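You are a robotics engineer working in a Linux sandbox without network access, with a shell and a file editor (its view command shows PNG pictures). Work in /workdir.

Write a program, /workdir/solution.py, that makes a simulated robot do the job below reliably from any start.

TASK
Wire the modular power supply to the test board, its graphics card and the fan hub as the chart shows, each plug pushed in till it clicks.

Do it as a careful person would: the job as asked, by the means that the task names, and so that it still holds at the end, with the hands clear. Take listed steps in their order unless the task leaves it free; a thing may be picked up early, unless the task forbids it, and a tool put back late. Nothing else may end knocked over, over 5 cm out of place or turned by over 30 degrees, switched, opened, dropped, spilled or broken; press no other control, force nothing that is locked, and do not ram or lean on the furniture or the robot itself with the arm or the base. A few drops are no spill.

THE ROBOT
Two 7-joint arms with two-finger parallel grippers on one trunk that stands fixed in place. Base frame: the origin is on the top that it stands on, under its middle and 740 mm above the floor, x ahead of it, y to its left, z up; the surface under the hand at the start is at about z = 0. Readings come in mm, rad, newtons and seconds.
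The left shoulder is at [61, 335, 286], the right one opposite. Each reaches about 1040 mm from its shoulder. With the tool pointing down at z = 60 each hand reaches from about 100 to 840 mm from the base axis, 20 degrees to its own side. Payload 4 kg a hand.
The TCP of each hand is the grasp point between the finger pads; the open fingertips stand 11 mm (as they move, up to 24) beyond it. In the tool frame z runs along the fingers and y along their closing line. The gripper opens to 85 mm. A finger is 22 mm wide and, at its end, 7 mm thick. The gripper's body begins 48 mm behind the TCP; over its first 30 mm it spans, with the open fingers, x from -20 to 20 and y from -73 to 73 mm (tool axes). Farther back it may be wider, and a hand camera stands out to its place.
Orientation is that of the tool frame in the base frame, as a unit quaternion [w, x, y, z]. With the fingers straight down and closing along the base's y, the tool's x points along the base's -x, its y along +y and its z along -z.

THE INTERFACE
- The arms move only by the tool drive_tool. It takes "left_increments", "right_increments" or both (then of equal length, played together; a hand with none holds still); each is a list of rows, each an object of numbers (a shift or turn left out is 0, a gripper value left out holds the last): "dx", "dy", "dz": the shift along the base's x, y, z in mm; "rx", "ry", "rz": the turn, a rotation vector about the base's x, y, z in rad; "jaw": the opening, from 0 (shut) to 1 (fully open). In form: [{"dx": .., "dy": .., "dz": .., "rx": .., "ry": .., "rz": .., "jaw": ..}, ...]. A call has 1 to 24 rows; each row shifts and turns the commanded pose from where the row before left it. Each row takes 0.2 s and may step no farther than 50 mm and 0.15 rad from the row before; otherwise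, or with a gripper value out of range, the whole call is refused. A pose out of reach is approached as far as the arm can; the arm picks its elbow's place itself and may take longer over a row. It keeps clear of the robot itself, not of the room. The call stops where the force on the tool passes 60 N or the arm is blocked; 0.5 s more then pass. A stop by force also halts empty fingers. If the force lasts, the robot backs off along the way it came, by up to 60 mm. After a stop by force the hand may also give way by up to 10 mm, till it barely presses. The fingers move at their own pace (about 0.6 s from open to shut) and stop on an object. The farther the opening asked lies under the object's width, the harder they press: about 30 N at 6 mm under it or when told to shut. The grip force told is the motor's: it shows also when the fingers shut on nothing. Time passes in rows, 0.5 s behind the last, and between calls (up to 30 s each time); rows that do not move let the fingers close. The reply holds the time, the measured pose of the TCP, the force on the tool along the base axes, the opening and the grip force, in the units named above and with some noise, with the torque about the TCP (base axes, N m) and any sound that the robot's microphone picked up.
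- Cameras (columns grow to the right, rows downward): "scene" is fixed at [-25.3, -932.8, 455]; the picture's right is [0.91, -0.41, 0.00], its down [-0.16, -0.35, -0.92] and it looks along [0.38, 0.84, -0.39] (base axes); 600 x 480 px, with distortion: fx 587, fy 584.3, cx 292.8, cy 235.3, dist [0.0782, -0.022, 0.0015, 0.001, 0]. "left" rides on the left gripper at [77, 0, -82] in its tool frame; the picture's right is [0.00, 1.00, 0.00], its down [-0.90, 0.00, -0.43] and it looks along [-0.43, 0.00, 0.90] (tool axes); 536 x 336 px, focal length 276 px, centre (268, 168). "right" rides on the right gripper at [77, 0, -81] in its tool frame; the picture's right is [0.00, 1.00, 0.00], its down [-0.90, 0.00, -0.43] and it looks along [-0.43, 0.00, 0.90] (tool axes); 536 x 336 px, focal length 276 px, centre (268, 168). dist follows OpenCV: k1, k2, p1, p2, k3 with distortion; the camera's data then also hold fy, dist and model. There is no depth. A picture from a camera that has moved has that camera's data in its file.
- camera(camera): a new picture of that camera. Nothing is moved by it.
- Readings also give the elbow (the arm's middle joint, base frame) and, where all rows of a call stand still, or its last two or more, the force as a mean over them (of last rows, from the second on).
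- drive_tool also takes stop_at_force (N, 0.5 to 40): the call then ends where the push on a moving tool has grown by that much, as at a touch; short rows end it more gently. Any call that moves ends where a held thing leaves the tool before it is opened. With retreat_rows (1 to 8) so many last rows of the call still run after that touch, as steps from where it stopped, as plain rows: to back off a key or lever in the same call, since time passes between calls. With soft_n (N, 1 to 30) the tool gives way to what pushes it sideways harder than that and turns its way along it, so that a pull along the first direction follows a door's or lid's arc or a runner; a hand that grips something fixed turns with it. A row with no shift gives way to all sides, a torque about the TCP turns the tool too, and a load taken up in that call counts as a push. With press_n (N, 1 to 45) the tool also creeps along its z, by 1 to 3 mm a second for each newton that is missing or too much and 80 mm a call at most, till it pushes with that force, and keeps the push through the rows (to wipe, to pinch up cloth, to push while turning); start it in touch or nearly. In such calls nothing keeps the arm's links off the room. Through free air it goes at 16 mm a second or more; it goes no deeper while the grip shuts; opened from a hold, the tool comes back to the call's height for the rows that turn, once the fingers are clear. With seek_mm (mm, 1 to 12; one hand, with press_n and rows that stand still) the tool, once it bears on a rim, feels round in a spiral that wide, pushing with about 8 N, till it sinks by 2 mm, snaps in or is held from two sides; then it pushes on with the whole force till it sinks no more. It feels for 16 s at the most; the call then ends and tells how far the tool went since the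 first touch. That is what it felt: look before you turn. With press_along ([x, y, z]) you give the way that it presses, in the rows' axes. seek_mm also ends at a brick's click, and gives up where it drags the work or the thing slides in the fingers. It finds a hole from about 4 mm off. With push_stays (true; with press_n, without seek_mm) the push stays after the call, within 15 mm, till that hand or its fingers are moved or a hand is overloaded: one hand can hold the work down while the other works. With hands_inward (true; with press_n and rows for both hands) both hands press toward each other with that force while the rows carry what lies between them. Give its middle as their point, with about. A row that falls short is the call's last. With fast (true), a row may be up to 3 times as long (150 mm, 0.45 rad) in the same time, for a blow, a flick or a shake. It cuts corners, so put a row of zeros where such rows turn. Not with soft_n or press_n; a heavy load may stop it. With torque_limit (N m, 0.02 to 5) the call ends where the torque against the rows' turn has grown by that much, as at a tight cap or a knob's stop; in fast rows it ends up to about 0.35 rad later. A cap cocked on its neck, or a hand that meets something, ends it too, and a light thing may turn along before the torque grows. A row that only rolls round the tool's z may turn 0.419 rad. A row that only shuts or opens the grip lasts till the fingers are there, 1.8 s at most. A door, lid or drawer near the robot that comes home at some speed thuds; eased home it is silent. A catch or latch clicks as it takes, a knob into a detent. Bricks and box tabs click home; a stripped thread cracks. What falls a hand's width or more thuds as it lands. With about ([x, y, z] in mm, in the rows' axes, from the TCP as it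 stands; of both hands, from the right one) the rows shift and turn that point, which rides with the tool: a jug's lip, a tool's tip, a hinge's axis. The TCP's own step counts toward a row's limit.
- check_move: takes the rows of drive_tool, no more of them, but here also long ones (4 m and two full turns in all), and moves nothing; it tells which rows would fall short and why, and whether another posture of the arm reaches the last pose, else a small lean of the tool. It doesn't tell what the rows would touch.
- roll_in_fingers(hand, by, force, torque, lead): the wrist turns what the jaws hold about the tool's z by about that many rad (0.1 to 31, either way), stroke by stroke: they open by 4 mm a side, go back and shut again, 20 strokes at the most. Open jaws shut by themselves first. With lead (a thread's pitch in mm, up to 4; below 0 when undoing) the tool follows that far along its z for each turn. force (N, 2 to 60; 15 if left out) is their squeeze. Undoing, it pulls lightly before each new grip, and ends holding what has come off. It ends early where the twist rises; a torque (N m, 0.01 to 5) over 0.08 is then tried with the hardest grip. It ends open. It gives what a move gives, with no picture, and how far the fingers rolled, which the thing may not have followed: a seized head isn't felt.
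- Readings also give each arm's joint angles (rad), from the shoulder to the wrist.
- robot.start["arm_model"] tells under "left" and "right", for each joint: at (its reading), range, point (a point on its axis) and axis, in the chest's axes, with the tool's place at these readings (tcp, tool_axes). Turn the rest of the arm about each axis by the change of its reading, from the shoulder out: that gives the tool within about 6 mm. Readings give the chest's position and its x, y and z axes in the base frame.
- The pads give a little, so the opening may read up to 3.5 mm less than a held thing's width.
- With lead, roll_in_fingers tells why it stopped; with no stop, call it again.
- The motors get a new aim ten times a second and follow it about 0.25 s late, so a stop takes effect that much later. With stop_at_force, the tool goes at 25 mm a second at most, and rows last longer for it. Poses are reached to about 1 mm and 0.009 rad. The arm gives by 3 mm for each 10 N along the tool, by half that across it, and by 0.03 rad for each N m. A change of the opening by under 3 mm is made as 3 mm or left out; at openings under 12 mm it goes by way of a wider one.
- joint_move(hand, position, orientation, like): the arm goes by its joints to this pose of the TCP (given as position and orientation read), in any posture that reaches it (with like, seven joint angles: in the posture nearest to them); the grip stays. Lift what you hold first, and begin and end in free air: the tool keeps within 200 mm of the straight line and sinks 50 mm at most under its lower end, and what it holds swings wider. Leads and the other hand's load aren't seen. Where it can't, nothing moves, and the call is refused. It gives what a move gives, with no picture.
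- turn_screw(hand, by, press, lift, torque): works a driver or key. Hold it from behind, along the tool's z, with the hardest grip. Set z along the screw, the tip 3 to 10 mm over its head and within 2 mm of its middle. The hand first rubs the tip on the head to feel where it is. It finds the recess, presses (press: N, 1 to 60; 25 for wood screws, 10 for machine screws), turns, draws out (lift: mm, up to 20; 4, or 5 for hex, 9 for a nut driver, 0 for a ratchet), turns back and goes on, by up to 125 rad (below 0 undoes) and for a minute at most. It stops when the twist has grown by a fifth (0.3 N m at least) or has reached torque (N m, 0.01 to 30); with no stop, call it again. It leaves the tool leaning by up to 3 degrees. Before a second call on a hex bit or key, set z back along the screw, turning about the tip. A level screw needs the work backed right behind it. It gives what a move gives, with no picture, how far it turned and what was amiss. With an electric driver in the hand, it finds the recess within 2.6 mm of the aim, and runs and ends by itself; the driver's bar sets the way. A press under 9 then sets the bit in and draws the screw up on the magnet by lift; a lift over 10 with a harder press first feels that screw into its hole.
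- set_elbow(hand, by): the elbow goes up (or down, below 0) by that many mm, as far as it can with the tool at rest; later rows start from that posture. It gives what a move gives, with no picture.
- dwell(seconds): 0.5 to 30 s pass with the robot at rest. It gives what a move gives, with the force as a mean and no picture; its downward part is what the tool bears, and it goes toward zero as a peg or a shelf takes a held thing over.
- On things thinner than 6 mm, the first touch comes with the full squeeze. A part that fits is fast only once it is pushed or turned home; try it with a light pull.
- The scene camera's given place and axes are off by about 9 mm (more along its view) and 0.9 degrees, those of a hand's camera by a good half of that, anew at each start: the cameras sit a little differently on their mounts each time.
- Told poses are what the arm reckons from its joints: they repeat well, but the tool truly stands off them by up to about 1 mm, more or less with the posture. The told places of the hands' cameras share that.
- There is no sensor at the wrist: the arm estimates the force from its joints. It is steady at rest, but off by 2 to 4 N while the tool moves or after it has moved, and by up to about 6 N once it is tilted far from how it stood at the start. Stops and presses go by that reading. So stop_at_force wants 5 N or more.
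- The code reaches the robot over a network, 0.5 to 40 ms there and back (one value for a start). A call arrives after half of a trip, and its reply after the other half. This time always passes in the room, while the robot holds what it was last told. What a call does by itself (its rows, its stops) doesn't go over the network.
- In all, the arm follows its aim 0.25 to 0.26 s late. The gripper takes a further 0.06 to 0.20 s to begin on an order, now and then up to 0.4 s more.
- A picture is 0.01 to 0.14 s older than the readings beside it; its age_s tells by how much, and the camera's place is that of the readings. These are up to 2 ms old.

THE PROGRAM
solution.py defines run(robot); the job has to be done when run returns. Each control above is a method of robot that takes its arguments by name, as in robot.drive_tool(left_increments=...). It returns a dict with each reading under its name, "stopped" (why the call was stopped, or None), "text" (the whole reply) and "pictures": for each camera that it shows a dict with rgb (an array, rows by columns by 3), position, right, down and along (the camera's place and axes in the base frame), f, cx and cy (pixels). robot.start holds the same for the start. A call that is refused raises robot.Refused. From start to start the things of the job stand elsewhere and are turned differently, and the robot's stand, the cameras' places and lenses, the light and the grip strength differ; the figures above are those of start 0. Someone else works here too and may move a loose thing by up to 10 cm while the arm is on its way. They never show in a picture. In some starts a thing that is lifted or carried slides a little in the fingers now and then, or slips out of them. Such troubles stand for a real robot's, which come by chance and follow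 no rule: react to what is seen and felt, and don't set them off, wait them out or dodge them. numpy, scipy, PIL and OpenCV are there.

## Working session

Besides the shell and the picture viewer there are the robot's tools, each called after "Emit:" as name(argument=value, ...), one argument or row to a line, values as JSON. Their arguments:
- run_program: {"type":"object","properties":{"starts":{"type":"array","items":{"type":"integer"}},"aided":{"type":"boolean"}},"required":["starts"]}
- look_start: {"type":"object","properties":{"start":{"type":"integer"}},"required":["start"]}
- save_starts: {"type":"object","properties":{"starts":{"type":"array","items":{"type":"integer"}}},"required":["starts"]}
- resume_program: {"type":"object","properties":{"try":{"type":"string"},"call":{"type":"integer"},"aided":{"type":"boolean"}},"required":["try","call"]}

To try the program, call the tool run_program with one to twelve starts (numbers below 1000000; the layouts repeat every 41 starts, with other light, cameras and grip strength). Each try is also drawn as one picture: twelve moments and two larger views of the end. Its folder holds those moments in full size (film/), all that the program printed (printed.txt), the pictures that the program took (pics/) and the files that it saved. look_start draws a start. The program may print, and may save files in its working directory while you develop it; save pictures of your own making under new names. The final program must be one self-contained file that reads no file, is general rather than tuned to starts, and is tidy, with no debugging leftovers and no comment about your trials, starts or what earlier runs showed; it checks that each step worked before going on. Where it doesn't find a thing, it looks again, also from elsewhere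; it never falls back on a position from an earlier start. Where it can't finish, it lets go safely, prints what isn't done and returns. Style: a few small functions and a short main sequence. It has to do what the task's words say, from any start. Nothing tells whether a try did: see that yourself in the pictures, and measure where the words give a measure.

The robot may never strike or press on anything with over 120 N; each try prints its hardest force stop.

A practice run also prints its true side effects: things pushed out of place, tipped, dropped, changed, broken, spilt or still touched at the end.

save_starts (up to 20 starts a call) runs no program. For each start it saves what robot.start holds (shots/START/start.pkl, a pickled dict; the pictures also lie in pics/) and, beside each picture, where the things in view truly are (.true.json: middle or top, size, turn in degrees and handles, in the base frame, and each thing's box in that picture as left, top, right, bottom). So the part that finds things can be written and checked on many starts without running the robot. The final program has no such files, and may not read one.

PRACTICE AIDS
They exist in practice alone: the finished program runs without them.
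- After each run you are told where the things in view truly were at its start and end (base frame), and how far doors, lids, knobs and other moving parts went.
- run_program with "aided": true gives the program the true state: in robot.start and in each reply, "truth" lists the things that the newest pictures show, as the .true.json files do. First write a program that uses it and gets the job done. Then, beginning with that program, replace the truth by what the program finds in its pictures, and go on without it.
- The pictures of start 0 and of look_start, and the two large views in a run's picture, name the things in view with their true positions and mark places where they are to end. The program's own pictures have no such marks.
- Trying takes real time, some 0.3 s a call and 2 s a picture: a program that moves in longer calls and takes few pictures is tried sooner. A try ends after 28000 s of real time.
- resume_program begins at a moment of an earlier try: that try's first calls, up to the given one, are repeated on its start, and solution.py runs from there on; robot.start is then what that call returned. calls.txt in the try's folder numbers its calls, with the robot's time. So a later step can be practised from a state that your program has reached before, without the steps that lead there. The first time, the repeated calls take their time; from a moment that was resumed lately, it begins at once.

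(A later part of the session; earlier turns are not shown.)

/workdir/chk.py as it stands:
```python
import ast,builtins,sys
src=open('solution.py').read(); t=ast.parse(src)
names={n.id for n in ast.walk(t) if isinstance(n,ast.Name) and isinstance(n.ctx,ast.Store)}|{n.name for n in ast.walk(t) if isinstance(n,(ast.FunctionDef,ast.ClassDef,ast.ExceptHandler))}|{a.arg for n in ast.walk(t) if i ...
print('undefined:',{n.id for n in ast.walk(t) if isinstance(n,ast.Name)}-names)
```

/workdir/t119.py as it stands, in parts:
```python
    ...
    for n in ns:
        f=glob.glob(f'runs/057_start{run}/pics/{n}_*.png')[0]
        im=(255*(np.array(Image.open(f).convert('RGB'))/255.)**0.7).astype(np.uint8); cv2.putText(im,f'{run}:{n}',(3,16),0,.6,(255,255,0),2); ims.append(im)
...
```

View /workdir/v/a.png

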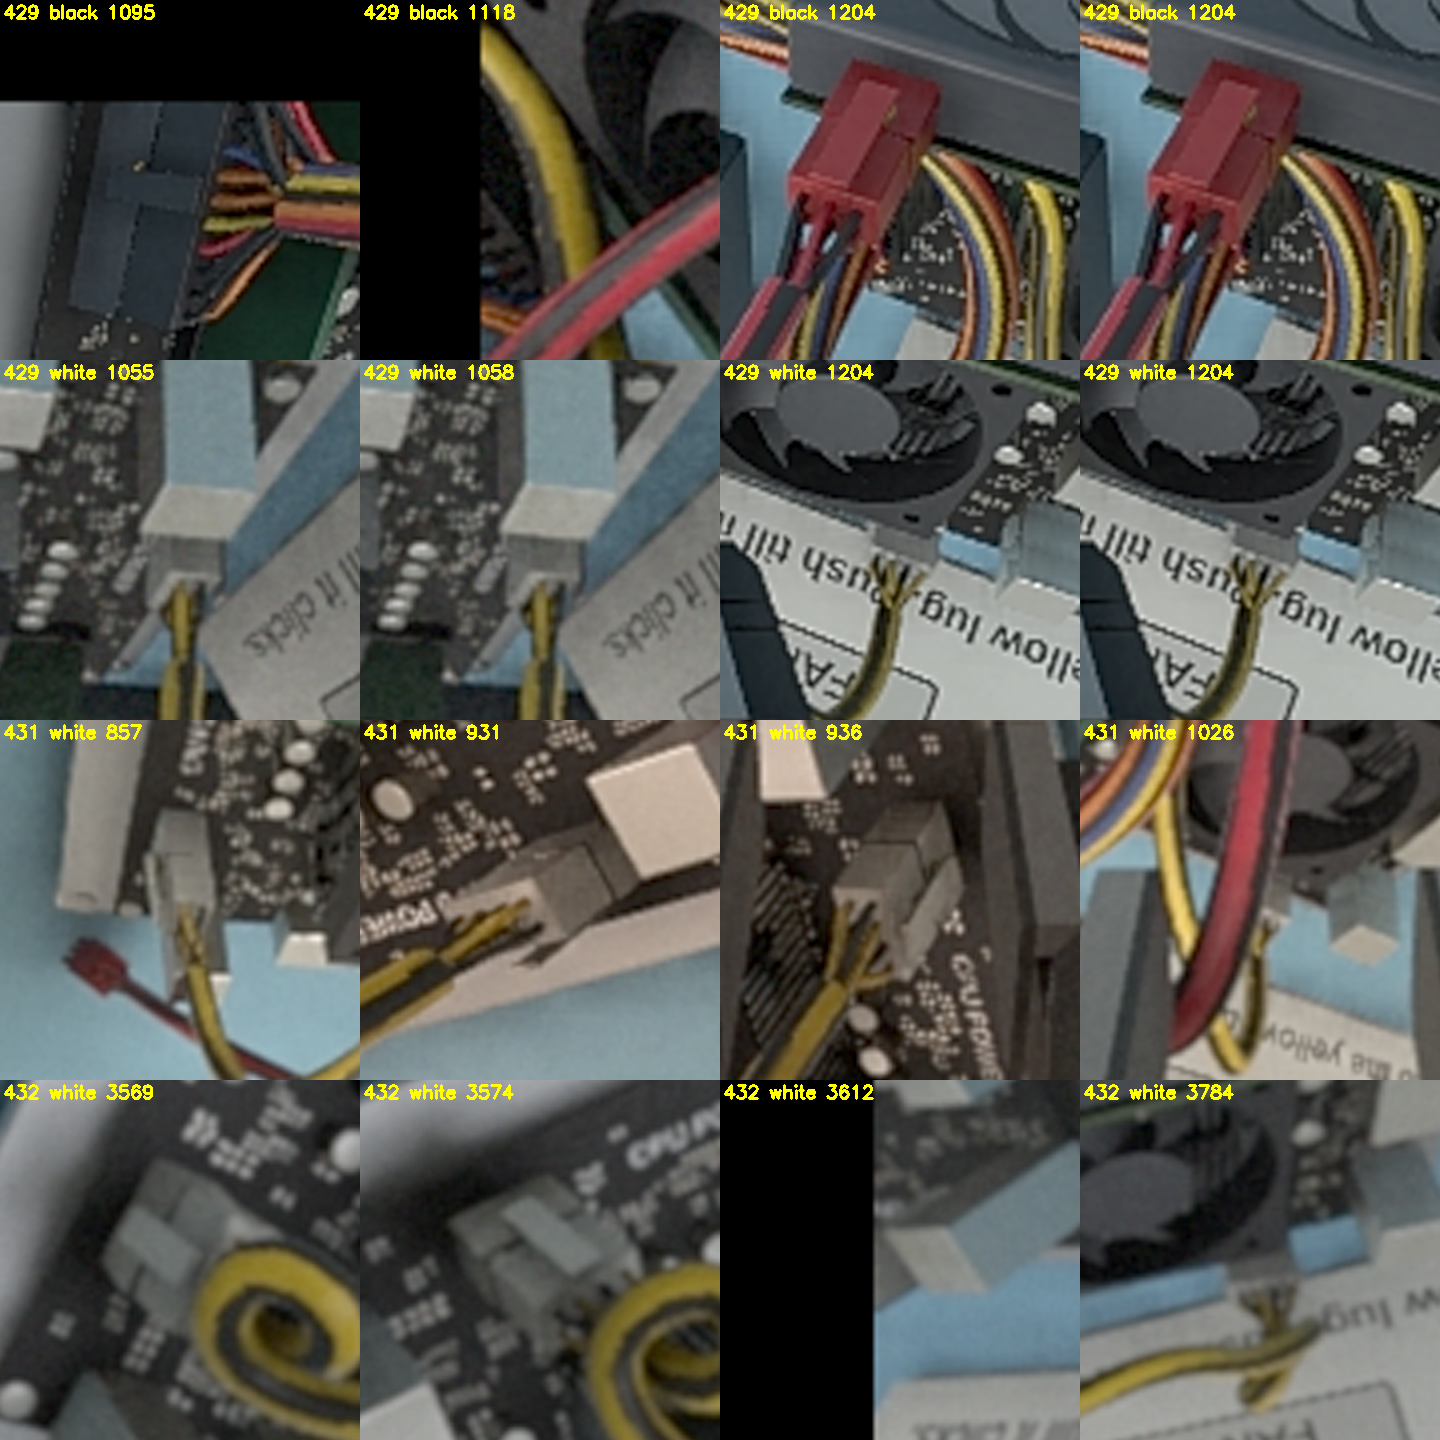

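```bash
cd /workdir && for r in runs/057_*; do cmp -s solution.py $r/solution.py || echo "differs $r"; done; python3 chk.py; grep -nE "dbg|truth|open\(|pickle|np\.load|imread|imwrite|start [0-9]|layout" solution.py; echo "--- comments"; grep -nE "#" solution.py | grep -v -- "-----" | sed -E 's/^([0-9]+):.*(# .*)/\1 \2/'; echo "--- prints"; grep -n "print(" solution.py; echo "--- events in the last batch"; grep -H -E "slipped|came out|held back" runs/057_*/printed.txt | sed 's/runs\/057_start//; s/\/printed.txt//'
```

```text
undefined: set()
--- comments
196 # To get there, the forearm would swing round behind the shoulder.
375 # Log ratios red/green and blue/green and log brightness, each against the mat: means, then spreads.
542 # In the end, edges that are due but missing count against a pose.
609 # Each fixture with its place on the bench, as seen from the power supply; its largest parts come first.
774 # So much else is white that its yellow lead must show beside it.
885 # The black lead has yellow strands, too.
1134 # The other plug is dragged along, and only the right side is free.
1280 # This plug was meant to come out.
--- prints
1595:                print(f'the {job.colour} plug came out of the {job.fixture}')
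1607:        print(f'{job.colour} plug, {job.fixture}: {trouble}')
1638:        print(trouble)
1641:            print(f'Not done: the {job.colour} plug is not in the {job.fixture}.')
--- events in the last batch
425:blue plug, power supply: the right arm was held back
426:white plug, test board: the right arm was held back
426:red plug, test board: the left arm was held back
428:white plug, power supply: the plug slipped out of the fingers
429:red plug, test board: the plug slipped out of the fingers
429:red plug, test board: the plug slipped out of the fingers
430:the red plug came out of the test board
432:white plug, power supply: the left arm was held back
432:the white plug came out of the test board
432:white plug, test board: the plug slipped out of the fingers
433:the red plug came out of the test board
435:black plug, power supply: the left arm was held back
435:black plug, test board: the plug slipped out of the fingers
```

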